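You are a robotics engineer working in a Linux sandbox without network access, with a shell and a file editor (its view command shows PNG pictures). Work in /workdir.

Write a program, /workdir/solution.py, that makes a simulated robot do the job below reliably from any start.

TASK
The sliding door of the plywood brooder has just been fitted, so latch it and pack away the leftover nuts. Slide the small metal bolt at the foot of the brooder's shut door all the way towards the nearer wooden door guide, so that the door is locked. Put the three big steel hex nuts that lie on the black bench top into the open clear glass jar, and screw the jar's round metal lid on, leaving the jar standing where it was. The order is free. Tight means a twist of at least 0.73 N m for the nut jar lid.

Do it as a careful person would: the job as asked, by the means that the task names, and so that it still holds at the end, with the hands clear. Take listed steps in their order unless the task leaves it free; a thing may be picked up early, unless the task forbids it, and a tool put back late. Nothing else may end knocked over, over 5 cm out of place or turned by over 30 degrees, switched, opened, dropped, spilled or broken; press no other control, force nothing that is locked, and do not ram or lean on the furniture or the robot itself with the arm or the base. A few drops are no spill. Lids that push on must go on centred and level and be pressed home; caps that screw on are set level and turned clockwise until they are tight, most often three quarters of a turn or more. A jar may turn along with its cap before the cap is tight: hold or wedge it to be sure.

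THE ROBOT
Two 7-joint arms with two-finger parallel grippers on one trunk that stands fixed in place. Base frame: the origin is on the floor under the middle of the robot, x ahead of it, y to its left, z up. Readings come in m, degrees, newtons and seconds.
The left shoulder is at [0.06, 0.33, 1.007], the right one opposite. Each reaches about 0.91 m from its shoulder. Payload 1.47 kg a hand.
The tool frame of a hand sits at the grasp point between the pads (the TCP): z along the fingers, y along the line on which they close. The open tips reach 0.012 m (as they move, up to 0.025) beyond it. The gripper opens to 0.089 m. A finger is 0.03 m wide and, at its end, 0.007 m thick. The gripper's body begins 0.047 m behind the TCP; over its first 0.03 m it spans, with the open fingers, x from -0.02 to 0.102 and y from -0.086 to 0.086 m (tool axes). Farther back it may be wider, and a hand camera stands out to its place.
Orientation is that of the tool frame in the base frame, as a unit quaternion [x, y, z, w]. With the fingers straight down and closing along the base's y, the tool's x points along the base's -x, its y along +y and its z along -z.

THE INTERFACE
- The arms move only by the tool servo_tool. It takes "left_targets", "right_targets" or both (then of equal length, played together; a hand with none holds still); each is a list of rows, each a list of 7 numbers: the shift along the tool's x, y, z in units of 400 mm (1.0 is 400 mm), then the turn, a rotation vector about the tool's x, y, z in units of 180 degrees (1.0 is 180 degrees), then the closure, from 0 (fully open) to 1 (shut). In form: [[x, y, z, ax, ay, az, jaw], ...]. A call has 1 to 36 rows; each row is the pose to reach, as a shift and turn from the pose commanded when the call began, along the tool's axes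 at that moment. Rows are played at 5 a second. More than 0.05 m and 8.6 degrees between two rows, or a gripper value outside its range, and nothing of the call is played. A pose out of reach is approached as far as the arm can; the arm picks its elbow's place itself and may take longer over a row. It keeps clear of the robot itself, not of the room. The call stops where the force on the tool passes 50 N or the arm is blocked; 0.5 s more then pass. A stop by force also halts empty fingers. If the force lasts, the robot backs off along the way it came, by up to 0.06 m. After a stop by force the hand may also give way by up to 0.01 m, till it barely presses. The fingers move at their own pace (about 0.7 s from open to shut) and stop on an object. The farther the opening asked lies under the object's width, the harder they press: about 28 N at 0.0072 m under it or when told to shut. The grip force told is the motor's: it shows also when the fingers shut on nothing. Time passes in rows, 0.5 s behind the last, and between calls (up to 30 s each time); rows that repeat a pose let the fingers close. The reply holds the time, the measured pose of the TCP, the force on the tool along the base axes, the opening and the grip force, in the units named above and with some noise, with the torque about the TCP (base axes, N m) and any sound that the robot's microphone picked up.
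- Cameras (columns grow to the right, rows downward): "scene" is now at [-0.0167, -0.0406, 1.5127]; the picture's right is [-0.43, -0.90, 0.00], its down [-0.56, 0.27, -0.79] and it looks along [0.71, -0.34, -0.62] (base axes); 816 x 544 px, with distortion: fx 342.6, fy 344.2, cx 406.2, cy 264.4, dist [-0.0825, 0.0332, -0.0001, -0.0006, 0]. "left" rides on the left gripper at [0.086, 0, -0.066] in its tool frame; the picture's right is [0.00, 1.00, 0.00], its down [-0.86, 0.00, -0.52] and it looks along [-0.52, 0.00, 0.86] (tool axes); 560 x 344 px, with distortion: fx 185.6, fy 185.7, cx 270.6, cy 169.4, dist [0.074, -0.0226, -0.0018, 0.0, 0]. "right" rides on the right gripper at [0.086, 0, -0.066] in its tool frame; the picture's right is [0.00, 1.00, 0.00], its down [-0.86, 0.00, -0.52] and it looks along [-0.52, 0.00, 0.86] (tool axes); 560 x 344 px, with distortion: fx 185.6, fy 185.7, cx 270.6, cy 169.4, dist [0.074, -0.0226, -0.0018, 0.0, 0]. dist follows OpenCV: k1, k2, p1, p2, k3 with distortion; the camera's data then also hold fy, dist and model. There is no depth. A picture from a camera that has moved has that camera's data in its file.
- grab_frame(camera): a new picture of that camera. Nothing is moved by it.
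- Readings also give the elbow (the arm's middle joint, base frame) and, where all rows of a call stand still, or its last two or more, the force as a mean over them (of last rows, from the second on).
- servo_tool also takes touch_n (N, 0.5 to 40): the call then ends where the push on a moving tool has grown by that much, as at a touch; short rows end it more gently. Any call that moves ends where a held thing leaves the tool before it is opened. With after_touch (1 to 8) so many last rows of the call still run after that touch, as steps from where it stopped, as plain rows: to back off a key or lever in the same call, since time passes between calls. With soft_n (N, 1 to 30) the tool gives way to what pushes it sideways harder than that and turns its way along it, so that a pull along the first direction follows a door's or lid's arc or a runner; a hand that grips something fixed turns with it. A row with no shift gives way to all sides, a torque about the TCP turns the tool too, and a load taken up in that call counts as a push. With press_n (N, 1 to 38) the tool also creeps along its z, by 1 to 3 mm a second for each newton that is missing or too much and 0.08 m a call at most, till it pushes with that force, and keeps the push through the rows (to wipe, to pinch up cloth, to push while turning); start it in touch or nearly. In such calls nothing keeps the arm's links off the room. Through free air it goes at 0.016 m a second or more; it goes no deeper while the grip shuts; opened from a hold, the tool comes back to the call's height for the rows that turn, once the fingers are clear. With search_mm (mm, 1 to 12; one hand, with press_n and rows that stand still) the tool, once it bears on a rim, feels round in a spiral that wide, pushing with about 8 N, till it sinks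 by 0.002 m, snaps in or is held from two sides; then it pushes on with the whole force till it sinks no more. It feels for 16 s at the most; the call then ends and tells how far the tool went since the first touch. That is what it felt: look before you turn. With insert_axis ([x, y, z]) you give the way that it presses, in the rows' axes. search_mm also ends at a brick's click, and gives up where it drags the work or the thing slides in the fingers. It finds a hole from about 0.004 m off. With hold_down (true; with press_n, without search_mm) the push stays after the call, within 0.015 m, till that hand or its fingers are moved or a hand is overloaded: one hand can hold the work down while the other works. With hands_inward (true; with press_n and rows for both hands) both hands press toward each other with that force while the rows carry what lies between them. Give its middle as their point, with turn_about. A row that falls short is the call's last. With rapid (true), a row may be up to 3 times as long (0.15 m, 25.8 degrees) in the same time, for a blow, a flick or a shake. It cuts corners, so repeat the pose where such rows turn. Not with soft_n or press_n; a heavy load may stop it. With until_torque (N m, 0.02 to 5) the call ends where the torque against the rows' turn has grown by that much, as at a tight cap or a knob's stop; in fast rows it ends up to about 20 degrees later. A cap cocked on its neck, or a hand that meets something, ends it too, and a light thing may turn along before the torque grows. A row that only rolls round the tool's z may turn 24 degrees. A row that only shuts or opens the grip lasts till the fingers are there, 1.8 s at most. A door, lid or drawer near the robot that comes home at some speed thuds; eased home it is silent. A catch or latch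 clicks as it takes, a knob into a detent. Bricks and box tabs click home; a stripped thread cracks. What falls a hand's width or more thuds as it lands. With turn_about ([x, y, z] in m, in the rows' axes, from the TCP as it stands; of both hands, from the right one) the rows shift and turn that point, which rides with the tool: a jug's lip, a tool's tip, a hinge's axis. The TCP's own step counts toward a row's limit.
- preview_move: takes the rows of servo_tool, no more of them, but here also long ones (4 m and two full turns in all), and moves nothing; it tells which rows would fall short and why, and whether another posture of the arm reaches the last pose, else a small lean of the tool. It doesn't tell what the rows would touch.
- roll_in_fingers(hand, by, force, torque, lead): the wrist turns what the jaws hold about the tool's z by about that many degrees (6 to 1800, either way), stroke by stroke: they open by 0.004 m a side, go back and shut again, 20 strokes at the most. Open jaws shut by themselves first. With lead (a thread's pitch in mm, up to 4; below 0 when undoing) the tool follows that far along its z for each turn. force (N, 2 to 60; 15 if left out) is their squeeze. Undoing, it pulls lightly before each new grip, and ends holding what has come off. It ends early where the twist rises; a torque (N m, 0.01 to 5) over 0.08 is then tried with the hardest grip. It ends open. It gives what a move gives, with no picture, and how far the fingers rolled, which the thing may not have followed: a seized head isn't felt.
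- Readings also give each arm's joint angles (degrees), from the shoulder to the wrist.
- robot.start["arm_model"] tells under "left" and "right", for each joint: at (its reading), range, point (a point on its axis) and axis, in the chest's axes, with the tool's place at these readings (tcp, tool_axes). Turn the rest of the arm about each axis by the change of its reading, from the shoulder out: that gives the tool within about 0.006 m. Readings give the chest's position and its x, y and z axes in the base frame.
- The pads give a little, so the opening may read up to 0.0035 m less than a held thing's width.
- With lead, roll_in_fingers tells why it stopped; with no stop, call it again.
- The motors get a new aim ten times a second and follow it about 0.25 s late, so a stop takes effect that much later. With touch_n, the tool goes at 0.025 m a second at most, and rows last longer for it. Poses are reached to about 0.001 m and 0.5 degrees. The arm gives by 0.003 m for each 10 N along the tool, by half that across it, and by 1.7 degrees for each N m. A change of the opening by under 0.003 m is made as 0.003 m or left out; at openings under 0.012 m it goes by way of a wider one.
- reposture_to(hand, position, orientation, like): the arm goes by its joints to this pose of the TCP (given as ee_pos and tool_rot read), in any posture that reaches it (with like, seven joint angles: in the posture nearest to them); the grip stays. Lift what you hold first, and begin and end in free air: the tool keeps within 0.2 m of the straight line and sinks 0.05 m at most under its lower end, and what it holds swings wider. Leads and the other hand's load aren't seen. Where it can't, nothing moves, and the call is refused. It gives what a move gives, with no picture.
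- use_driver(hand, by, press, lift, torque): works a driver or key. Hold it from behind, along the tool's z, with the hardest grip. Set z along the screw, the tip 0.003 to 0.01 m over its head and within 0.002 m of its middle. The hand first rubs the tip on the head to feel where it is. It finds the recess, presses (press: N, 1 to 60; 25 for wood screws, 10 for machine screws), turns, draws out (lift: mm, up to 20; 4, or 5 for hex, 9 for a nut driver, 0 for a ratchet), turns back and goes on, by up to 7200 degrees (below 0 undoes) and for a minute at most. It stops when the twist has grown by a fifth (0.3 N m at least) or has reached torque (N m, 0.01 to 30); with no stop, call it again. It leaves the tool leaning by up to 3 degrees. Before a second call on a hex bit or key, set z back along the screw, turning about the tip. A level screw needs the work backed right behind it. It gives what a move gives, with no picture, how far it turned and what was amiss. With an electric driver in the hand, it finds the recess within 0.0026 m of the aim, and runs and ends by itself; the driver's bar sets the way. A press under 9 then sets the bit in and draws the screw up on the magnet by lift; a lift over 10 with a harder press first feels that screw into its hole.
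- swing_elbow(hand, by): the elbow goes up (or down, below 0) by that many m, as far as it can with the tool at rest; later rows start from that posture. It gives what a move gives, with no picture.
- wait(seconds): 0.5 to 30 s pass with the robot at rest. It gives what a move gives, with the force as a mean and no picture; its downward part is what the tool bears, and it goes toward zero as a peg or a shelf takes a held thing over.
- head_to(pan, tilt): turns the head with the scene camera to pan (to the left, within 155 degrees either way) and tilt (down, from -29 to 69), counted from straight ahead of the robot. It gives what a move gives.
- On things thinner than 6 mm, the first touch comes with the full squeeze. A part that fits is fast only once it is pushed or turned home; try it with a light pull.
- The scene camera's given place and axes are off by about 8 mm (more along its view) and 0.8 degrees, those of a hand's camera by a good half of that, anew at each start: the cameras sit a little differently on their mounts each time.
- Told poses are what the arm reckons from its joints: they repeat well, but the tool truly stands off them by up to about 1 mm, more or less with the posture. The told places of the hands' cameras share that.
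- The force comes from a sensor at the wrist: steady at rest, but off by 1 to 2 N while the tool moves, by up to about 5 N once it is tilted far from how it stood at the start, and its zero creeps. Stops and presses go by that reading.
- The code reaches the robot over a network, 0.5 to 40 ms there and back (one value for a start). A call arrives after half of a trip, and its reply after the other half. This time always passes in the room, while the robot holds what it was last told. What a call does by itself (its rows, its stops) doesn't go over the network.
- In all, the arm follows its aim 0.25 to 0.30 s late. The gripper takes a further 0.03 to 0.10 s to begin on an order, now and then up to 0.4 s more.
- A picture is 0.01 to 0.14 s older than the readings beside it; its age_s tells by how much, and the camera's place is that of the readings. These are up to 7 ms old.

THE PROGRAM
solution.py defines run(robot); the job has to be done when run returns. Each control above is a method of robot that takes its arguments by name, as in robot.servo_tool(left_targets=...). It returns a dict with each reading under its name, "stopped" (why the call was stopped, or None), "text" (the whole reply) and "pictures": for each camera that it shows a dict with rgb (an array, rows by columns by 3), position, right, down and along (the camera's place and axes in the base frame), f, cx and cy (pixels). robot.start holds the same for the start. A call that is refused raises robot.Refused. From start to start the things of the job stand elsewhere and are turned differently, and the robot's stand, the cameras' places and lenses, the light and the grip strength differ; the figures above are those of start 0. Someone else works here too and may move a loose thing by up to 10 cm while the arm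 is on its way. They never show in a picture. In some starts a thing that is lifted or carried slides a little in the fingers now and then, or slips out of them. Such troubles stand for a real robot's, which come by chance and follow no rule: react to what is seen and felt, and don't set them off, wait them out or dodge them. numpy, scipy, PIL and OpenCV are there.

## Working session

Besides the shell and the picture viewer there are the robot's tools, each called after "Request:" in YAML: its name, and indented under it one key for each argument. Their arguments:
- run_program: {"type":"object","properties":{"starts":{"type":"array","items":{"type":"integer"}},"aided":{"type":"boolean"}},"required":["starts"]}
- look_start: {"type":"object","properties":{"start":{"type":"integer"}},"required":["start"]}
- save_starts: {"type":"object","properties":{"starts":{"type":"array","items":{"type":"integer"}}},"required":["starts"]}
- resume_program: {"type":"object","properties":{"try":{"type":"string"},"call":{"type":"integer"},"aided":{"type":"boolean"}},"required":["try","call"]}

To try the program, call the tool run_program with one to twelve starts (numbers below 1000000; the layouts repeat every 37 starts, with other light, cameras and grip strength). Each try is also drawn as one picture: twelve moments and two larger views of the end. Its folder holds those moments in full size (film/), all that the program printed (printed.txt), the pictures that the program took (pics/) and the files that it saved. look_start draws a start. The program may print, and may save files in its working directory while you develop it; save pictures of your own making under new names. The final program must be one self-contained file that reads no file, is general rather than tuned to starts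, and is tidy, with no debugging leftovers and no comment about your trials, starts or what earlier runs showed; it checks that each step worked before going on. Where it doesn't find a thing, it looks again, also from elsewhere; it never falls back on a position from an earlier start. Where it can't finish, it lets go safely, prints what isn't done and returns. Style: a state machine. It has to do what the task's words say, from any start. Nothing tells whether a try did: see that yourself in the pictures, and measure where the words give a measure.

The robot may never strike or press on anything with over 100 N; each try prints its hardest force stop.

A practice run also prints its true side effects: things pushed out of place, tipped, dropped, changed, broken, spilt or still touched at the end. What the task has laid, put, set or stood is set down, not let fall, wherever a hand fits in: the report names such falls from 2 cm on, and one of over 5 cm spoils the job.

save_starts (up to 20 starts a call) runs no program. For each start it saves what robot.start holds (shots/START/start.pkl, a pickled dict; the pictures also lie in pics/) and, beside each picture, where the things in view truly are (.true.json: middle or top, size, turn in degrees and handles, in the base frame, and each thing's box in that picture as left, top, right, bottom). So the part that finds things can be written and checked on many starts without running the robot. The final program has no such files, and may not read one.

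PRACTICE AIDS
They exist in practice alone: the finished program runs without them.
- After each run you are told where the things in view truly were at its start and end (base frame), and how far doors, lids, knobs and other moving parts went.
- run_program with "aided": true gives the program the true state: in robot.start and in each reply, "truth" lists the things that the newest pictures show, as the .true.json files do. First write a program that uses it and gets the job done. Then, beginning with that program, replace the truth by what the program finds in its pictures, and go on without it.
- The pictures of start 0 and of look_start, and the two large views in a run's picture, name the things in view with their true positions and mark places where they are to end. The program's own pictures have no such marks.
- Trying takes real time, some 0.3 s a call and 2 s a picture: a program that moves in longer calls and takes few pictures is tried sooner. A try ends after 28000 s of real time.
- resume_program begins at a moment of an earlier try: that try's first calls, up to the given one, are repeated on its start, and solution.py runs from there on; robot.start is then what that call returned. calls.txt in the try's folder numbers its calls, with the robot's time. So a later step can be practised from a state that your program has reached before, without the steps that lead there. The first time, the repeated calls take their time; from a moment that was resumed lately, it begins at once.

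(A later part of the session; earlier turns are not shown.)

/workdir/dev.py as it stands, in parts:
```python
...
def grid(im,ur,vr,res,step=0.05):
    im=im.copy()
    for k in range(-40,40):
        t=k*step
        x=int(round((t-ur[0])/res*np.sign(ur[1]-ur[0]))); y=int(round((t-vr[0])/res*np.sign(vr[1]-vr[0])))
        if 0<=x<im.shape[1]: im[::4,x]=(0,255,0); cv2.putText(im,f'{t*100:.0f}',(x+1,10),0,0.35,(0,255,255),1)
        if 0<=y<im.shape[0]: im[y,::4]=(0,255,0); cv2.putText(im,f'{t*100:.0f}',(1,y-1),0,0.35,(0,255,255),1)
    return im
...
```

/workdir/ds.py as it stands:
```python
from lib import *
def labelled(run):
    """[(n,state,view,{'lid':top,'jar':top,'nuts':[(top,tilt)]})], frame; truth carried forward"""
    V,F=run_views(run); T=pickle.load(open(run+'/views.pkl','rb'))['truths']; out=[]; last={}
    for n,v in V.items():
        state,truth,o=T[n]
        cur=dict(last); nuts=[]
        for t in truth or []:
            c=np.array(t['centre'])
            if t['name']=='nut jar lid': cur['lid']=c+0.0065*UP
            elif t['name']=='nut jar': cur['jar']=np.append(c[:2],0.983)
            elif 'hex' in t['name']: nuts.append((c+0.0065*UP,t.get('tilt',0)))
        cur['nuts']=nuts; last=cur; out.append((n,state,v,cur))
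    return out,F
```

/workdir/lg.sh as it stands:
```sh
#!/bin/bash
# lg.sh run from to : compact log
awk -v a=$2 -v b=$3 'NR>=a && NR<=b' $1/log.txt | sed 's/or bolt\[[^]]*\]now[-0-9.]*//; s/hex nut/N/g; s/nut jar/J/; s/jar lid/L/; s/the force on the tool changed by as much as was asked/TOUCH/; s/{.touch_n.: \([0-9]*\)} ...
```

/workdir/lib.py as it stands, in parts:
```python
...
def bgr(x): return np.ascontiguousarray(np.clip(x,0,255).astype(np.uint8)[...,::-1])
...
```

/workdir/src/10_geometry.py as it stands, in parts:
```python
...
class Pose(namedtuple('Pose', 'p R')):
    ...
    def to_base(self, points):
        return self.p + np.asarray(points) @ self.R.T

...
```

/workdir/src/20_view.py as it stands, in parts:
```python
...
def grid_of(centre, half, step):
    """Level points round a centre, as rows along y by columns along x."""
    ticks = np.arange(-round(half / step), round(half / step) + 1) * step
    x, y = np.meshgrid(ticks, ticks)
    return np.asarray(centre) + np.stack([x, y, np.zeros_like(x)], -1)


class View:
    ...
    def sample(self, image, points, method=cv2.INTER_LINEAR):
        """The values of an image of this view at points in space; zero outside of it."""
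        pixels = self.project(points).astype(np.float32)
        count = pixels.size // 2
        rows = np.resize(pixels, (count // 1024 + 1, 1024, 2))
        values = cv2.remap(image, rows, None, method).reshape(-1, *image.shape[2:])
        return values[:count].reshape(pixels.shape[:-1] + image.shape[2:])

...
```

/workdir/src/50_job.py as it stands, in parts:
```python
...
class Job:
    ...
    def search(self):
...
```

```bash
cd /workdir && cat > t21.py <<'EOF'
from ds import *
ims=[]
for run in ('108','104'):
    D,F=labelled('runs/020_start'+run)
    v=[v for n,s,v,t in D if s=='survey'][0]
    pts=F.to_base(grid_of([0.08,0.2,0.88],0.3,0.001))
    im=bgr(v.sample(v.rgb,pts,cv2.INTER_CUBIC)*1.4)
    ims.append(grid(im,(-0.22,0.38),(-0.1,0.5),0.001))
cv2.imwrite('v/a21.png',np.hstack(ims))
import re
for f in sorted(glob.glob('runs/020_*/log.txt')):
    L=open(f).read().split('== ')
    fl=[b for b in L if b.startswith('fetch_lid')][-1]; sl=[b for b in L if b.startswith('seat_lid')][-1]
    g=[l for l in fl.split('\n') if ' g2' in l or ' g1' in l or ' g3' in l][0]; t=[l for l in sl.split('\n') if "'touch_n': 4" in l][0]
    z=lambda l: float(re.search(r'\[(\S+) (\S+) (\S+)\]',l)[3])
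    ti=[b for b in L if b.startswith('tighten')][-1]
    T=[float(x) for x in re.findall(r'Tz (\S+)',ti)]
    print(f[14:17],'seat off mm',round(1000*(z(t)-z(g)-0.097),1),re.search(r' g(\d+)',g)[1],'T',' '.join(f'{x:.2f}'[1:] if 0<=x<1 else f'{x:.1f}' for x in T[3:26]))
EOF
python3 t21.py
```

```text
101 seat off mm 0.5 28 T .39 .55 .63 .70 .71 .74 .79 .85 .81 .91 .92 .97
102 seat off mm -1.6 29 T .23 .31 .51 .29 .52 .55 .47 .44 .61 .69 .80 .69 .84 .57 .43 .42 .44 .72 .79 .82 -0.0 -0.0 .01
103 seat off mm 0.1 24 T .22 .48 .60 .69 .70 .82 .73 .82 .48 .80 .37 .62 .56 .56 .82 .90 .92 .98
104 seat off mm 0.8 28 T .39 .57 .54 .69 .74 .79 .80 .91 .96
105 seat off mm -0.5 28 T .44 .50 .54 .72 .78 .78 .90 .92 .49 .66 .65 .53 .55 .78 .90 .92 .85 .80 .72 .63 .01 .00 -0.0
106 seat off mm -2.3 28 T .43 .35 .51 .54 .41 .47 .62 .69 .70 .69 .80 .82 .84 .41 .55 .60 .69 .80 .81 .90 .00 .00 .01
107 seat off mm -2.3 28 T .44 .53 .65 .72 .79 .82 .84 .83 .77 .69 .70 .84 .89 .90 .92 .97
108 seat off mm -0.0 28 T .46 .51 .60 .65 .69 .70 .77 .81 .83 .87 .89 .93 .56 .53 .39 .82 .85 .83 .93 .98
109 seat off mm 0.4 28 T .51 .46 .52 .52 .76 .85 .78 .86 .93 .99
110 seat off mm 0.3 28 T .30 .52 .65 .65 .74 .70 .76 .75 .83 .84 .91 .95 .54 .50 .49 .85 .93 .93 1.0
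111 seat off mm 0.4 28 T .34 .56 .56 .59 .66 .72 .75 .78 .77 .78 .86 .88 .53 .63 .66 .81 .85 .83 .91 .96
112 seat off mm 0.4 28 T .31 .54 .61 .69 .77 .84 .87 .87 .87 1.0
```

View /workdir/v/a21.png

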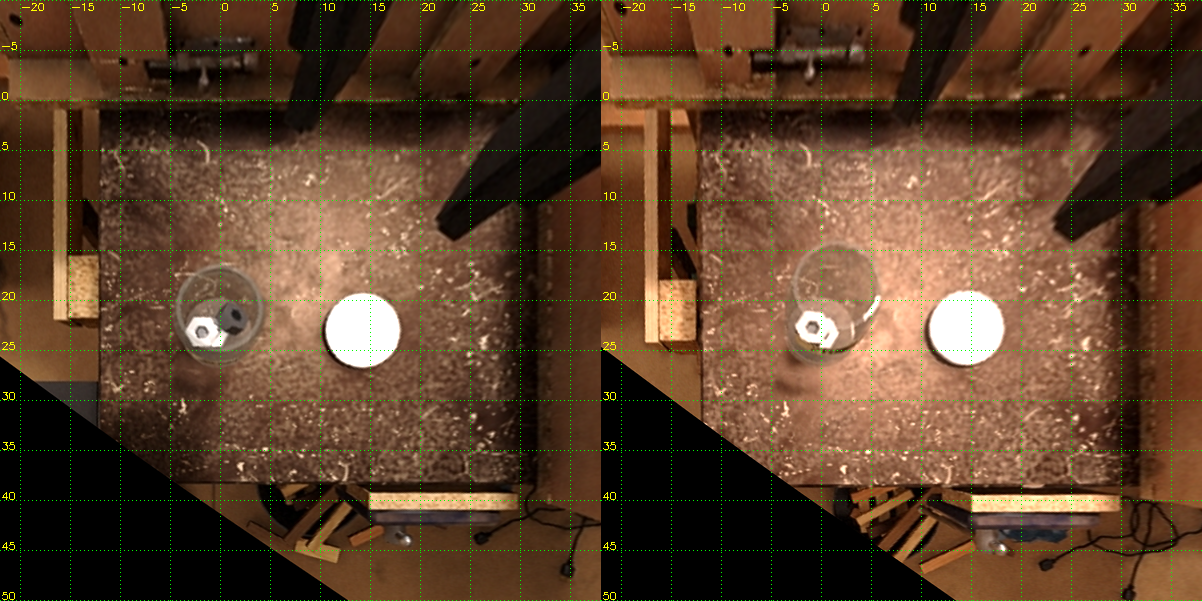

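```bash
cd /workdir && for s in 102 106 107 105; do n=$(grep -n '== seat_lid' runs/020_start$s/log.txt | tail -1 | cut -d: -f1); echo "-- $s"; ./lg.sh runs/020_start$s $((n-3)) $((n+11)) 190 | sed 's/ N\[[^]]*\]\(t[0-9]*\)\?//g' | grep -v plan; done
```

```text
-- 102
  #70 t150 r n27 tn5 [.1393 .2313 .9032] F [1.1 -.4 .3] Tz .00 o.0889 g0  
  #71 t152 r n4  [.1393 .2313 .9036] F [1.2 -.8 1.3] Tz .02 o.0741 g29  
  #72 t154 r n9  [.1398 .2320 1.0513] F [.8 -.2 .4] Tz .00 o.0741 g28  
== seat_lid #72 t154 worker right
  #73 t157 r n9  [-.0732 .2493 1.0726] F [.7 -.4 .2] Tz .02 o.0741 g28  
  #74 pic right  J[-.003 .233 .931]y-135 L[-.076 .250 1.056]y-135
   see rim 1 .15 [-.0028 .2324 .9830]1.00
  #75 t158 r n5  [.0002 .2313 1.0512] F [.8 -.5 .3] Tz .01 o.0737 g28  
  #76 t160 r n4  [-.0021 .2315 1.0140] F [.8 -.4 .3] Tz .02 o.0737 g28  
  #77 t161 r n2  [-.0007 .2315 1.0140] F [.3 -.4 .4] Tz .01 o.0737 g28  
  #78 t163 r n11 tn4 [-.0005 .2315 .9990] F [1.2 -.9 .5] Tz .02 o.0737 g28 stopped in row 10 (right hand): the force on the tool changed by as mu 
  #79 t165 r n4  [-.0005 .2315 .9990] F [.7 -.4 .4] Tz .01 o.0889 g0  
  #80 t166 r n5  [-.0012 .2311 1.0512] F [.7 -.6 .6] Tz .02 o.0889 g0  
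== survey #80 t166 worker right
-- 106
  #95 t200 r n26 tn5 [.1387 .2316 .9035] F [-.3 -.4 -.3] Tz .02 o.0888 g0  
  #96 t202 r n4  [.1387 .2311 .9046] F [.1 -.5 1.0] Tz .03 o.0739 g28  
  #97 t204 r n9  [.1388 .2318 1.0518] F [-.2 -.2 -.2] Tz .01 o.0739 g28  
== seat_lid #97 t204 worker right
  #98 t206 r n9  [-.0728 .2498 1.0726] F [-.1 -.4 -.2] Tz .01 o.0739 g28  
  #99 pic right  J[-.002 .233 .931]y-135 L[-.074 .250 1.055]y-135
   see rim 1 .15 [-.0026 .2318 .9830]1.00
  #100 t208 r n5  [-.0004 .2318 1.0522] F [-.3 -.3 -.1] Tz .01 o.0739 g28  
  #101 t209 r n4  [-.0018 .2313 1.0152] F [-.4 -.1 -.3] Tz .01 o.0739 g28  
  #102 t210 r n2  [-.0003 .2305 1.0138] F [-.4 -.2 -.2] Tz .01 o.0739 g27  
  #103 t211 r n2  [-.0015 .2315 1.0150] F [-.3 -.1 -.1] Tz .01 o.0739 g28  
  #104 t214 r n11 tn4 [-.0018 .2315 .9993] F [-1.2 -.2 -.1] Tz .02 o.0739 g28 stopped in row 11 (right hand): the force on the tool changed by as mu 
  #105 t215 r n4  [-.0018 .2315 .9993] F [-.4 -.3 -.1] Tz .01 o.0888 g0  
  #106 t217 r n5  [-.0011 .2313 1.0525] F [-.4 -.4 -.1] Tz .02 o.0888 g0  
-- 107
  #93 t195 r n26 tn5 [.1400 .2323 .9036] F [.3 -.0 -.1] Tz .02 o.0888 g0  
  #94 t197 r n4  [.1399 .2323 .9041] F [.6 -.1 1.0] Tz .00 o.0740 g28  
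  #95 t199 r n9  [.1399 .2330 1.0510] F [-.0 -.1 -.4] Tz .02 o.0740 g27  
== seat_lid #95 t199 worker right
  #96 t202 r n9  [-.0717 .2130 1.0728] F [.1 .1 -.2] Tz .01 o.0737 g27  
  #97 pic right  J[-.001 .232 .931]y-135 L[-.073 .213 1.058]y-140
   see rim 1 .15 [-.0017 .2322 .9830].99
  #98 t203 r n5  [.0008 .2327 1.0525] F [.2 -.1 .0] Tz .01 o.0737 g28  
  #99 t205 r n4  [-.0006 .2319 1.0140] F [-.3 .1 .0] Tz .01 o.0737 g28  
  #100 t207 r n11 tn4 [-.0008 .2316 .9988] F [.1 -.4 -.3] Tz .00 o.0737 g28 stopped in row 9 (right hand): the force on the tool changed by as muc 
  #101 t209 r n4  [-.0001 .2320 1.0002] F [.1 .1 .0] Tz .01 o.0888 g0  
  #102 t210 r n5  [-.0007 .2316 1.0518] F [.2 -.1 -.1] Tz .01 o.0888 g0  
== survey #102 t210 worker right
-- 105
  #138 t280 l n27 tn5 [.1396 .2309 .9023] F [.1 -.1 .1] Tz -.01 o.0888 g0  
  #139 t282 l n4  [.1396 .2308 .9026] F [-.2 -.1 .8] Tz .00 o.0739 g28  
  #140 t284 l n9  [.1400 .2308 1.0505] F [-.3 .1 .3] Tz -.01 o.0736 g28  
== seat_lid #140 t284 worker left
  #141 t287 l n8  [-.0527 .2820 1.0709] F [.1 .1 -.2] Tz -.01 o.0736 g27  
  #142 pic left  J[-.002 .233 .931]y-135 L[-.055 .284 1.056]y-128
   see rim 1 .15 [-.0015 .2320 .9830].96
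  #143 t288 l n5  [.0006 .2307 1.0509] F [-.1 .0 -.2] Tz .00 o.0736 g28  
  #144 t290 l n4  [-.0015 .2310 1.0118] F [-.1 .0 -.2] Tz -.01 o.0736 g28  
  #145 t291 l n2  [-.0002 .2307 1.0131] F [-.1 -.4 -.2] Tz .00 o.0736 g28  
  #146 t293 l n11 tn4 [-.0005 .2319 .9991] F [-.3 .4 .2] Tz .01 o.0733 g27 stopped in row 10 (left hand): the force on the tool changed by as muc 
  #147 t295 l n4  [.0002 .2310 .9991] F [-.4 -.1 .0] Tz .00 o.0888 g0  
  #148 t296 l n5  [-.0012 .2302 1.0501] F [-.2 .1 -.4] Tz -.01 o.0888 g0  
== survey #148 t296 worker left
```

```bash
cd /workdir && cat build.sh && wc -l src/*.py && cat src/00_head.py src/10_geometry.py src/20_view.py
```

```text
#!/bin/bash
# usage: build.sh [hook files...]
cd /workdir; cat src/*.py "$@" > solution.py; python3 -m py_compile solution.py && wc -l solution.py
   62 src/00_head.py
   80 src/10_geometry.py
   90 src/20_view.py
  112 src/21_brooder.py
   56 src/22_calibrate.py
   82 src/24_things.py
  246 src/30_planner.py
  129 src/40_arm.py
  130 src/45_paths.py
  458 src/50_job.py
 1445 total
"""Latch the brooder's door, put the three nuts into the jar and screw the jar's lid on.

One hand does the work, guided by its camera; the other holds the jar while the lid is turned.
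Lengths are in metres, angles in radians. The brooder's frame has its origin on the floor under
the open bolt, x along the door towards the side wall, y out of the door and z up.
"""
from collections import Counter, namedtuple
from enum import Enum, auto
from itertools import combinations, product

import cv2
import numpy as np
from scipy import ndimage
from scipy.optimize import least_squares
from scipy.spatial.transform import Rotation

DEG = np.pi / 180
UP = np.array([0.0, 0.0, 1.0])
SIDES = ('left', 'right')

# The loose things.
NUT_COUNT = 3
NUT_RADIUS, NUT_HEIGHT = 0.015, 0.013
LID_RADIUS, LID_HEIGHT = 0.0365, 0.013
JAR_RADIUS, JAR_HEIGHT, NECK_RADIUS = 0.036, 0.103, 0.0293
LID_OVERLAP = 0.006                     # how far the loose lid sinks over the jar's neck
CAPPED_HEIGHT = JAR_HEIGHT - LID_OVERLAP + LID_HEIGHT
LEAD = 0.004 / (360 * DEG)              # how far the lid sinks as it turns
SEATED, TIGHT, TIGHT_AIM = 0.35, 0.73, 0.95     # twists on the lid, N m

# The bench and the brooder, in the brooder's frame.
BENCH_HEIGHT = 0.88
BENCH_MIDDLE = np.array([0.06, 0.2, BENCH_HEIGHT])
SAFE_HEIGHT, CLEAR_HEIGHT = 1.045, 1.33         # a tool passes over the jar, over the brooder
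SCREWS = np.array([(x, 0.0035, z) for x in (-0.0859, 0.2229) for z in (0.9255, 0.9905, 1.0555)])
KNOB_OPEN = np.array([0.007, 0.015, 0.916])
KNOB_RADIUS, BOLT_TRAVEL = 0.005, 0.022
BOLT_FORCES = (10, 18, 26, 34, 40, 40)          # N, tried in turn on a stiff bolt
WORK_AREA = np.array([[-0.21, 0.03], [0.31, 0.45]])
SOLIDS = np.array([                     # from and to in x, y and z
    [-0.300, 0.320, -0.40, -0.010, 0.88, 1.220],    # front wall and door
    [-0.205, 0.320, -0.10, 0.014, 0.88, 0.894],     # ledge
    [-0.114, -0.044, -0.10, 0.004, 0.88, 1.116],    # near guide
    [0.180, 0.254, -0.10, 0.004, 0.88, 1.116],      # far guide
    [-0.050, 0.210, -0.10, 0.005, 1.15, 1.190],     # door handle
    [0.315, 0.900, -0.40, 0.415, 0.88, 1.240],      # side wing
    [-3.000, 3.000, -3.00, -0.250, 0.00, 3.000],    # everything behind the brooder
    [0.500, 3.000, -3.00, 0.415, 0.00, 3.000],      # everything beyond the wing
])

# The gripper.
FULL_OPENING = 0.0887
GIVE = 0.0007                                   # of the arm across the tool, m per N
PAD_HALF_WIDTH, FINGER_THICKNESS = 0.015, 0.007
HAND_CAMERA = np.array([0.086, 0.0, -0.066])
SIGHT_LINE = np.array([-0.375, 0.0, 0.927])     # through the part of its picture above the fingers


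class Setback(Exception):
    """A step did not work out; the state machine decides what to try next."""


# ---------------------------------------------------------------- geometry

def unit(v):
    v = np.asarray(v, float)
    return v / np.linalg.norm(v, axis=-1, keepdims=True)


def heading(angle):
    """The level unit vector at this angle from x."""
    return np.array([np.cos(angle), np.sin(angle), 0.0])


def turn(axis, angle):
    """The rotation matrix about a unit axis, or a stack of them for an array of angles."""
    k = np.array([[0, -axis[2], axis[1]], [axis[2], 0, -axis[0]], [-axis[1], axis[0], 0]])
    angle = np.asarray(angle, float)[..., None, None]
    return np.eye(3) + np.sin(angle) * k + (1 - np.cos(angle)) * (k @ k)


def rotvec(matrix):
    return Rotation.from_matrix(matrix).as_rotvec()


def hand_axes(azimuth, lean=0.0):
    """Tool axes with the fingers down and closing level, and the camera on the azimuth's side.

    A positive lean tips the wrist towards that side, a negative one away from it.
    """
    z = -np.cos(lean) * UP - np.sin(lean) * heading(azimuth)
    x = np.cos(lean) * heading(azimuth) - np.sin(lean) * UP
    return np.column_stack([x, np.cross(z, x), z])


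def tip_reach(opening):
    """How far the finger tips stand beyond the TCP: their links swing as the jaws close."""
    return np.sqrt(0.055 ** 2 - (opening / 2 - 0.009) ** 2) - 0.0299


class Pose(namedtuple('Pose', 'p R')):
    """A position and three axes (the columns of R) in the base frame."""

    def to_base(self, points):
        return self.p + np.asarray(points) @ self.R.T

    def to_local(self, points):
        return (np.asarray(points) - self.p) @ self.R

    def shifted(self, shift):
        return Pose(self.p + shift, self.R)

    def at_height(self, z):
        return self.shifted((z - self.p[2]) * UP)

    def swung(self, centre, angle):
        """This pose turned about the upright through centre, anticlockwise from above."""
        spin = turn(UP, angle)
        return Pose(centre + spin @ (self.p - centre), spin @ self.R)

    def towards(self, goal, share):
        spin = Rotation.from_rotvec(share * rotvec(self.R.T @ goal.R)).as_matrix()
        return Pose(self.p + share * (goal.p - self.p), self.R @ spin)

    def offset(self, goal):
        """The distance and the angle to another pose."""
        return np.linalg.norm(goal.p - self.p), np.linalg.norm(rotvec(self.R.T @ goal.R))

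    @property
    def azimuth(self):
        """The level direction of x, taken from y so that it holds for a leaning hand too."""
        return np.arctan2(self.R[1, 1], self.R[0, 1]) + np.pi / 2


def level_frame(x, y, yaw):
    return Pose(np.array([x, y, 0.0]), turn(UP, yaw))


def flat_distance(a, b):
    return np.linalg.norm((np.asarray(a) - b)[..., :2], axis=-1)




# ---------------------------------------------------------------- cameras

def blur(image, sigma):
    return cv2.GaussianBlur(image, (0, 0), sigma)


def grid_of(centre, half, step):
    """Level points round a centre, as rows along y by columns along x."""
    ticks = np.arange(-round(half / step), round(half / step) + 1) * step
    x, y = np.meshgrid(ticks, ticks)
    return np.asarray(centre) + np.stack([x, y, np.zeros_like(x)], -1)


class View:
    """A picture together with its camera, and with the robot's own parts masked out."""

    def __init__(self, picture, balls=None, mount_error=None):
        axes = np.column_stack([picture['right'], picture['down'], picture['along']])
        self.told = Pose(np.array(picture['position'], float), Rotation.from_matrix(axes).as_matrix())
        self.camera = self.told
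        if mount_error is not None:
            self.correct(mount_error)
        self.focal = np.array([picture['f'], picture.get('fy', picture['f'])])
        self.centre = np.array([picture['cx'], picture['cy']])
        self.dist = np.array(picture.get('dist', np.zeros(5)), float)
        self.rgb = np.asarray(picture['rgb'], np.float32)
        self.grey = self.rgb.mean(2)
        self.open = np.ones_like(self.grey) if balls is None else self.unhidden(*balls)
        colour = np.log(blur(self.rgb, 1.0) + 4)
        self.blueness = colour[..., 2] - colour[..., 1]
        wood = np.percentile(self.blueness[self.open > 0], 30) if self.open.any() else 0.0
        self.steel = np.clip((self.blueness - wood) / 0.25, 0, 1)

    def correct(self, mount_error):
        """Applies a shift and a turn of the camera on its mount, in the camera's own axes."""
        self.camera = Pose(self.told.to_base(mount_error[:3]),
                           self.told.R @ Rotation.from_rotvec(mount_error[3:]).as_matrix())

    def distort(self, x, y):
        k1, k2, p1, p2, k3 = self.dist
        r2 = x * x + y * y
        gain = 1 + r2 * (k1 + r2 * (k2 + r2 * k3))
        return np.stack([x * gain + 2 * p1 * x * y + p2 * (r2 + 2 * x * x),
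                         y * gain + 2 * p2 * x * y + p1 * (r2 + 2 * y * y)], -1)

    def project(self, points):
        """The pixels of points; those far outside the field of view come out as -1000."""
        x, y, z = np.moveaxis(self.camera.to_local(points), -1, 0)
        ahead = np.hypot(x, y) < 1.75 * z
        z = np.where(ahead, z, 1.0)
        return np.where(ahead[..., None], self.distort(x / z, y / z) * self.focal + self.centre, -1000.0)

    def rays(self, pixels):
        aim = (np.asarray(pixels, float) - self.centre) / self.focal
        xy = aim
        for _ in range(8):
            xy = np.clip(xy + aim - self.distort(xy[..., 0], xy[..., 1]), -1.8, 1.8)
        return unit(np.concatenate([xy, np.ones_like(xy[..., :1])], -1) @ self.camera.R.T)

    def at_height(self, pixels, z):
        """Where the lines of sight through pixels meet a level plane."""
        rays = self.rays(pixels)
        return self.camera.p + rays * (z - self.camera.p[2]) / rays[..., 2:]

    def sample(self, image, points, method=cv2.INTER_LINEAR):
        """The values of an image of this view at points in space; zero outside of it."""
        pixels = self.project(points).astype(np.float32)
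        count = pixels.size // 2
        rows = np.resize(pixels, (count // 1024 + 1, 1024, 2))
        values = cv2.remap(image, rows, None, method).reshape(-1, *image.shape[2:])
        return values[:count].reshape(pixels.shape[:-1] + image.shape[2:])

    def shows(self, points):
        return self.sample(self.open, points) > 0.99

    def pixel_size(self, point):
        return np.linalg.norm(point - self.camera.p) / self.focal[0]

    def unhidden(self, centres, radii):
        """One where none of these balls stands in the line of sight, else zero."""
        height, width = self.grey.shape
        pixels = np.stack(np.meshgrid(np.arange(1.5, width, 4), np.arange(1.5, height, 4)), -1)
        to_ball = centres - self.camera.p
        distance = np.linalg.norm(to_ball, axis=1)
        apart = distance > radii + 0.02
        limit = np.sqrt(1 - ((radii[apart] + 0.004) / distance[apart]) ** 2)
        free = np.all(self.rays(pixels) @ unit(to_ball[apart]).T < limit, axis=2)
        return cv2.resize(free.astype(np.float32), (width, height), interpolation=cv2.INTER_NEAREST)
```

```bash
cd /workdir && cat src/21_brooder.py src/22_calibrate.py src/24_things.py
```

```text
# ---------------------------------------------------------------- finding the brooder

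def peak_of(response):
    """The highest value of a map, and its column and row to a fraction of a cell."""
    row, column = np.unravel_index(np.argmax(response), response.shape)
    place = np.array([column, row], float)
    if 0 < row < response.shape[0] - 1 and 0 < column < response.shape[1] - 1:
        for axis, (a, b, c) in enumerate((response[row, column - 1:column + 2],
                                          response[row - 1:row + 2, column])):
            place[axis] += 0.5 * (a - c) / min(a - 2 * b + c, -1e-9)
    return float(response[row, column]), place


def bench_corners(views, count=8):
    """Frames in which the grey bench top would lie in a corner of two wooden walls."""
    step = 0.01
    points = grid_of([0.3, 0.0, BENCH_HEIGHT], 1.1, step)
    evidence = sum((2 * view.sample(view.steel, points) - 1) * view.shows(points) for view in views)
    evidence = np.clip(evidence, -1.5, 1.5).astype(np.float32)
    pivot = np.array([0.2, 0.1, 0.0])
    yaws = np.arange(0, 360, 3) * DEG
    scores = []
    for yaw in yaws:
        x, y, _ = np.moveaxis(grid_of(np.zeros(3), 0.42, step) @ turn(UP, yaw) + pivot, -1, 0)
        kernel = np.zeros(x.shape, np.float32)
        for weight, x0, x1, y0, y1 in ((1.0, -0.05, 0.31, 0.03, 0.28),
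                                       (-0.4, -0.12, 0.40, -0.08, 0.01),
                                       (-0.4, 0.33, 0.41, 0.01, 0.36)):
            part = (x0 < x) & (x < x1) & (y0 < y) & (y < y1)
            kernel += weight * part / part.sum()
        scores.append(cv2.filter2D(evidence, -1, kernel, borderType=cv2.BORDER_CONSTANT))
    scores = np.array(scores)
    peaks = np.argwhere(scores == ndimage.maximum_filter(scores, (9, 7, 7), mode='wrap'))
    peaks = peaks[np.argsort(-scores[tuple(peaks.T)])[:count]]
    return [level_frame(*(points[row, column] - turn(UP, yaws[k]) @ pivot)[:2], yaws[k])
            for k, row, column in peaks]


def dark_spots(view):
    """The contrast of small dark spots on plain wood, such as screw heads; zero elsewhere."""
    spots = np.zeros_like(view.grey)
    for radius in (3, 5, 8):
        shade = np.log(blur(view.grey, radius / 5) + 4)
        around = np.array([np.roll(shade, np.round(radius * heading(angle)[:2]).astype(int), (0, 1))
                           for angle in np.arange(12) * 30 * DEG])
        spots = np.maximum(spots, around.min(0) - shade - 0.3 * np.ptp(around, axis=0))
    return spots * (blur(view.steel, 5) < 0.6) * view.open


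def screw_marks(view):
    """One at and close to what may be a screw head, zero elsewhere."""
    return blur(cv2.dilate(np.minimum(dark_spots(view) / 0.12, 1), np.ones((3, 3))), 0.6)


def fit_screws(views, marks, frame, shift, step, swing, lifts=(0.0,)):
    """The frame near this one that lays the door guides' screws on marks, and their sum there."""
    shifts = grid_of(np.zeros(3), shift, step).reshape(-1, 1, 3)
    middle = frame.to_base(SCREWS.mean(0))
    facing = [(view, own) for view, own in zip(views, marks) if frame.to_local(view.camera.p)[1] > 0.03]
    best = (frame, 0.0)
    for angle, lift in product(np.linspace(-swing, swing, 15), lifts if facing else ()):
        turned = frame.swung(middle, angle)
        screws = turned.to_base(SCREWS) + shifts + lift * UP
        hits = sum(view.sample(own, screws).sum(1) for view, own in facing) - 10 * abs(lift)
        if hits.max() > best[1]:
            best = (turned.shifted(shifts[hits.argmax(), 0]), hits.max())
    return best


def find_brooder(views):
    """The brooder's likeliest frame, good to a centimetre or two, and whether it is beyond doubt."""
    marks = [screw_marks(view) for view in views]
    found = []
    for corner in bench_corners(views):
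        fits = [fit_screws([view], [own], corner, 0.045, 0.003, 7 * DEG, np.linspace(-0.012, 0.012, 5))
                for view, own in zip(views, marks)]
        frame, weights = corner, 1e-6
        for fitted, hits in fits:
            weight = max(0.0, hits - 3.2) ** 2
            weights += weight
            frame = frame.towards(fitted, weight / weights)
        found.append((sum(max(0.0, hits - 2) for _, hits in fits), frame))
    support, frame = max(found, key=lambda entry: entry[0])
    rivals = [other for other, rival in found
              if frame.offset(rival)[0] > 0.06 or frame.offset(rival)[1] > 15 * DEG]
    return frame, support > 2.5 + max(rivals + [1.5])


def refine_brooder(views, frame):
    """The brooder's frame to a millimetre, from calibrated views."""
    frame, hits = fit_screws(views, [screw_marks(view) for view in views], frame, 0.035, 0.002, 4 * DEG)
    if hits < 5:
        raise Setback('the door guides are not where they seemed to be')
    spots = [blur(dark_spots(view), 0.7) for view in views]
    return fit_screws(views, spots, frame, 0.004, 0.0004, 1.0 * DEG)[0]


def bolt_travel(views, frame):
    """How far the bolt's knob has been slid from its open place, or None if it is not seen."""
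    travels = np.arange(-0.006, BOLT_TRAVEL + 0.006, 0.0005)
    profiles = []
    for view in views:
        line = frame.to_base(KNOB_OPEN - travels[:, None] * [1, 0, 0])
        knobs = line[:, None] + grid_of(np.zeros(3), 0.002, 0.001).reshape(-1, 3)
        beside = [knobs + side * 0.009 * frame.R[:, 0] for side in (-1, 1)]
        if all(view.shows(points).all() for points in beside):
            knob, *wood = (view.sample(view.blueness, points).mean(1) for points in [knobs] + beside)
            profiles.append(knob - np.mean(wood, axis=0))
    profile = np.mean(profiles, axis=0) if profiles else np.zeros(1)
    return travels[profile.argmax()] if profile.max() > 0.08 else None


# ---------------------------------------------------------------- calibrating a hand's camera

def scratch_matches(views, frame, reach):
    """Pixels of two views each that show the same scratches on the bench."""
    step, half = 0.001, 16
    centre = [*WORK_AREA.mean(0), BENCH_HEIGHT]
    points = frame.to_base(grid_of(centre, 0.26, step))
    textures, usable = [], []
    for view in views:
        detail = view.sample(view.grey, points, cv2.INTER_CUBIC)
        detail = blur(detail, 0.8) - blur(detail, 3.5)
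        textures.append(detail / (np.sqrt(blur(detail ** 2, 5)) + 1.0))
        on_bench = view.shows(points) & (blur(view.sample(view.steel, points), 3) > 0.5)
        usable.append(ndimage.minimum_filter(on_bench, 2 * half + 1, mode='constant'))
    matches = []
    wide = half + reach
    for a, b in combinations(range(len(views)), 2):
        for row, column in product(range(wide, len(points) - wide, 18), repeat=2):
            if usable[a][row, column] and usable[b][row, column]:
                patch = textures[a][row - half:row + half + 1, column - half:column + half + 1]
                window = textures[b][row - wide:row + wide + 1, column - wide:column + wide + 1]
                likeness, place = peak_of(cv2.matchTemplate(window, patch, cv2.TM_CCOEFF_NORMED))
                if likeness > 0.45:
                    shift = frame.R[:, :2] @ (place - reach) * step
                    here = points[row, column]
                    matches.append((a, b, *views[a].project(here), *views[b].project(here + shift)))
    return np.array(matches).reshape(-1, 6)


def calibrate(views, frame):
    """Finds how a hand's camera sits on its mount, so that its views of the bench agree."""
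    usual = np.array([0.004, 0.004, 0.008] + [0.5 * DEG] * 3)

    def misfit(error, matches):
        ends = np.zeros((2, len(matches), 2))
        for index, view in enumerate(views):
            view.correct(error)
            for end in (0, 1):
                own = matches[:, end] == index
                ends[end, own] = view.at_height(matches[own, 2 + 2 * end:4 + 2 * end], BENCH_HEIGHT)[:, :2]
        return np.concatenate([(ends[0] - ends[1]).ravel() / 0.0004, error / usual])

    error = np.zeros(6)
    for reach, scales in ((22, (6, 2)), (4, (1,))):
        for view in views:
            view.correct(error)
        matches = scratch_matches(views, frame, reach)
        for scale in scales:
            error = least_squares(misfit, error, x_scale=usual, loss='cauchy', f_scale=scale,
                                  args=(matches,)).x
    agreeing = np.linalg.norm(misfit(error, matches)[:-6].reshape(-1, 2), axis=1) < 2
    if agreeing.sum() < 20:
        raise Setback('the views of the bench do not agree')
    return error


# ---------------------------------------------------------------- finding the loose things

RIM_LEAST = 0.47


class Layer:
    """A view redrawn on a plane, a millimetre to the cell, where round things look round."""

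    STEP, RIM = 0.001, 45

    def __init__(self, view, plane, half):
        self.plane, self.half = plane, round(half / self.STEP)
        points = plane.to_base(grid_of(np.zeros(3), (self.half + self.RIM) * self.STEP, self.STEP))
        self.colour = np.log(blur(np.maximum(view.sample(view.rgb, points, cv2.INTER_CUBIC), 0), 0.8) + 4)
        self.shown = view.shows(points)

    def circle(self, image, radius, count):
        """For each cell the image's values at evenly spread points on a circle round it."""
        size = 2 * self.half + 1
        middle = self.half + self.RIM
        places = middle + radius / self.STEP * np.array(
            [heading(angle)[:2] for angle in np.linspace(0, 2 * np.pi, count, endpoint=False)])
        image = np.ascontiguousarray(image, np.float32)
        return np.array([cv2.getRectSubPix(image, (size, size), tuple(place)) for place in places])

    def sees(self, radius, count):
        return self.circle(self.shown, radius, count) > 0.99


def nut_response(layer):
    """High at the middle of an even, pale ring that has a darker hole and darker surroundings."""
    blue = layer.colour[..., 2]
    pale = blue - layer.colour[..., 0]
    ring = np.sort(layer.circle(blue, 0.0098, 12), axis=0)
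    over_hole = ring[1] - layer.circle(blue, 0.002, 4).mean(0)
    over_bench = ring[1] - np.median(layer.circle(blue, 0.018, 12), axis=0)
    paler = layer.circle(pale, 0.0098, 12).mean(0) - np.median(layer.circle(pale, 0.019, 12), axis=0)
    score = np.tanh(np.minimum(np.minimum(over_hole, over_bench), 3 * paler) / 0.7)
    return score - 0.7 * (ring[-2] - ring[1]), layer.sees(0.017, 12).all(0)


def lid_response(layer):
    """High at the middle of an even disc that is brighter than its surroundings."""
    blue = layer.colour[..., 2]
    seen = layer.sees(LID_RADIUS + 0.003, 24)
    inside = layer.circle(blue, LID_RADIUS - 0.003, 24)
    edge = np.tanh((inside - layer.circle(blue, LID_RADIUS + 0.0015, 24)) / 0.5)
    uneven = np.abs(inside - layer.circle(blue, LID_RADIUS - 0.012, 24))
    count = seen.sum(0)
    return ((edge - 2 * np.minimum(uneven, 0.4)) * seen).sum(0) / np.maximum(count, 12), count >= 12


def rim_response(layer):
    """High at the middle of the thin, pale ring that the jar's mouth makes."""
    pale = layer.colour[..., 2] - 0.8 * layer.colour[..., 0]
    seen = layer.sees(NECK_RADIUS + 0.004, 60) & layer.sees(NECK_RADIUS - 0.004, 60)
    sides = np.maximum(*(layer.circle(pale, NECK_RADIUS + d, 60) for d in (-0.0037, 0.0037)))
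    ridge = np.tanh((layer.circle(pale, NECK_RADIUS, 60) - sides) / 0.045)
    count = seen.sum(0)
    return (ridge * seen).sum(0) / np.maximum(count, 36), count >= 20


def locate(views, response, least, centre, half, allowed=None):
    """The places at centre's height and near it where views show a thing, the clearest first."""
    plane = Pose(np.asarray(centre, float), np.eye(3))
    scores = [np.where(seen, score, 0) for score, seen in (response(Layer(v, plane, half)) for v in views)]
    score = np.sort(scores, axis=0)[-2:].mean(0)
    points = grid_of(centre, half, Layer.STEP)
    places = []
    for _ in range(12):
        peak = np.unravel_index(score.argmax(), score.shape)
        if score[peak] < least:
            break
        distance = flat_distance(points, points[peak])
        weights = np.maximum(score - 0.65 * score[peak], 0) * (distance < 0.006)
        place = np.tensordot(weights, points, 2) / weights.sum()
        if allowed is None or allowed(place):
            places.append((place, float(score[peak])))
        score[distance < 0.022] = 0
    return places
```

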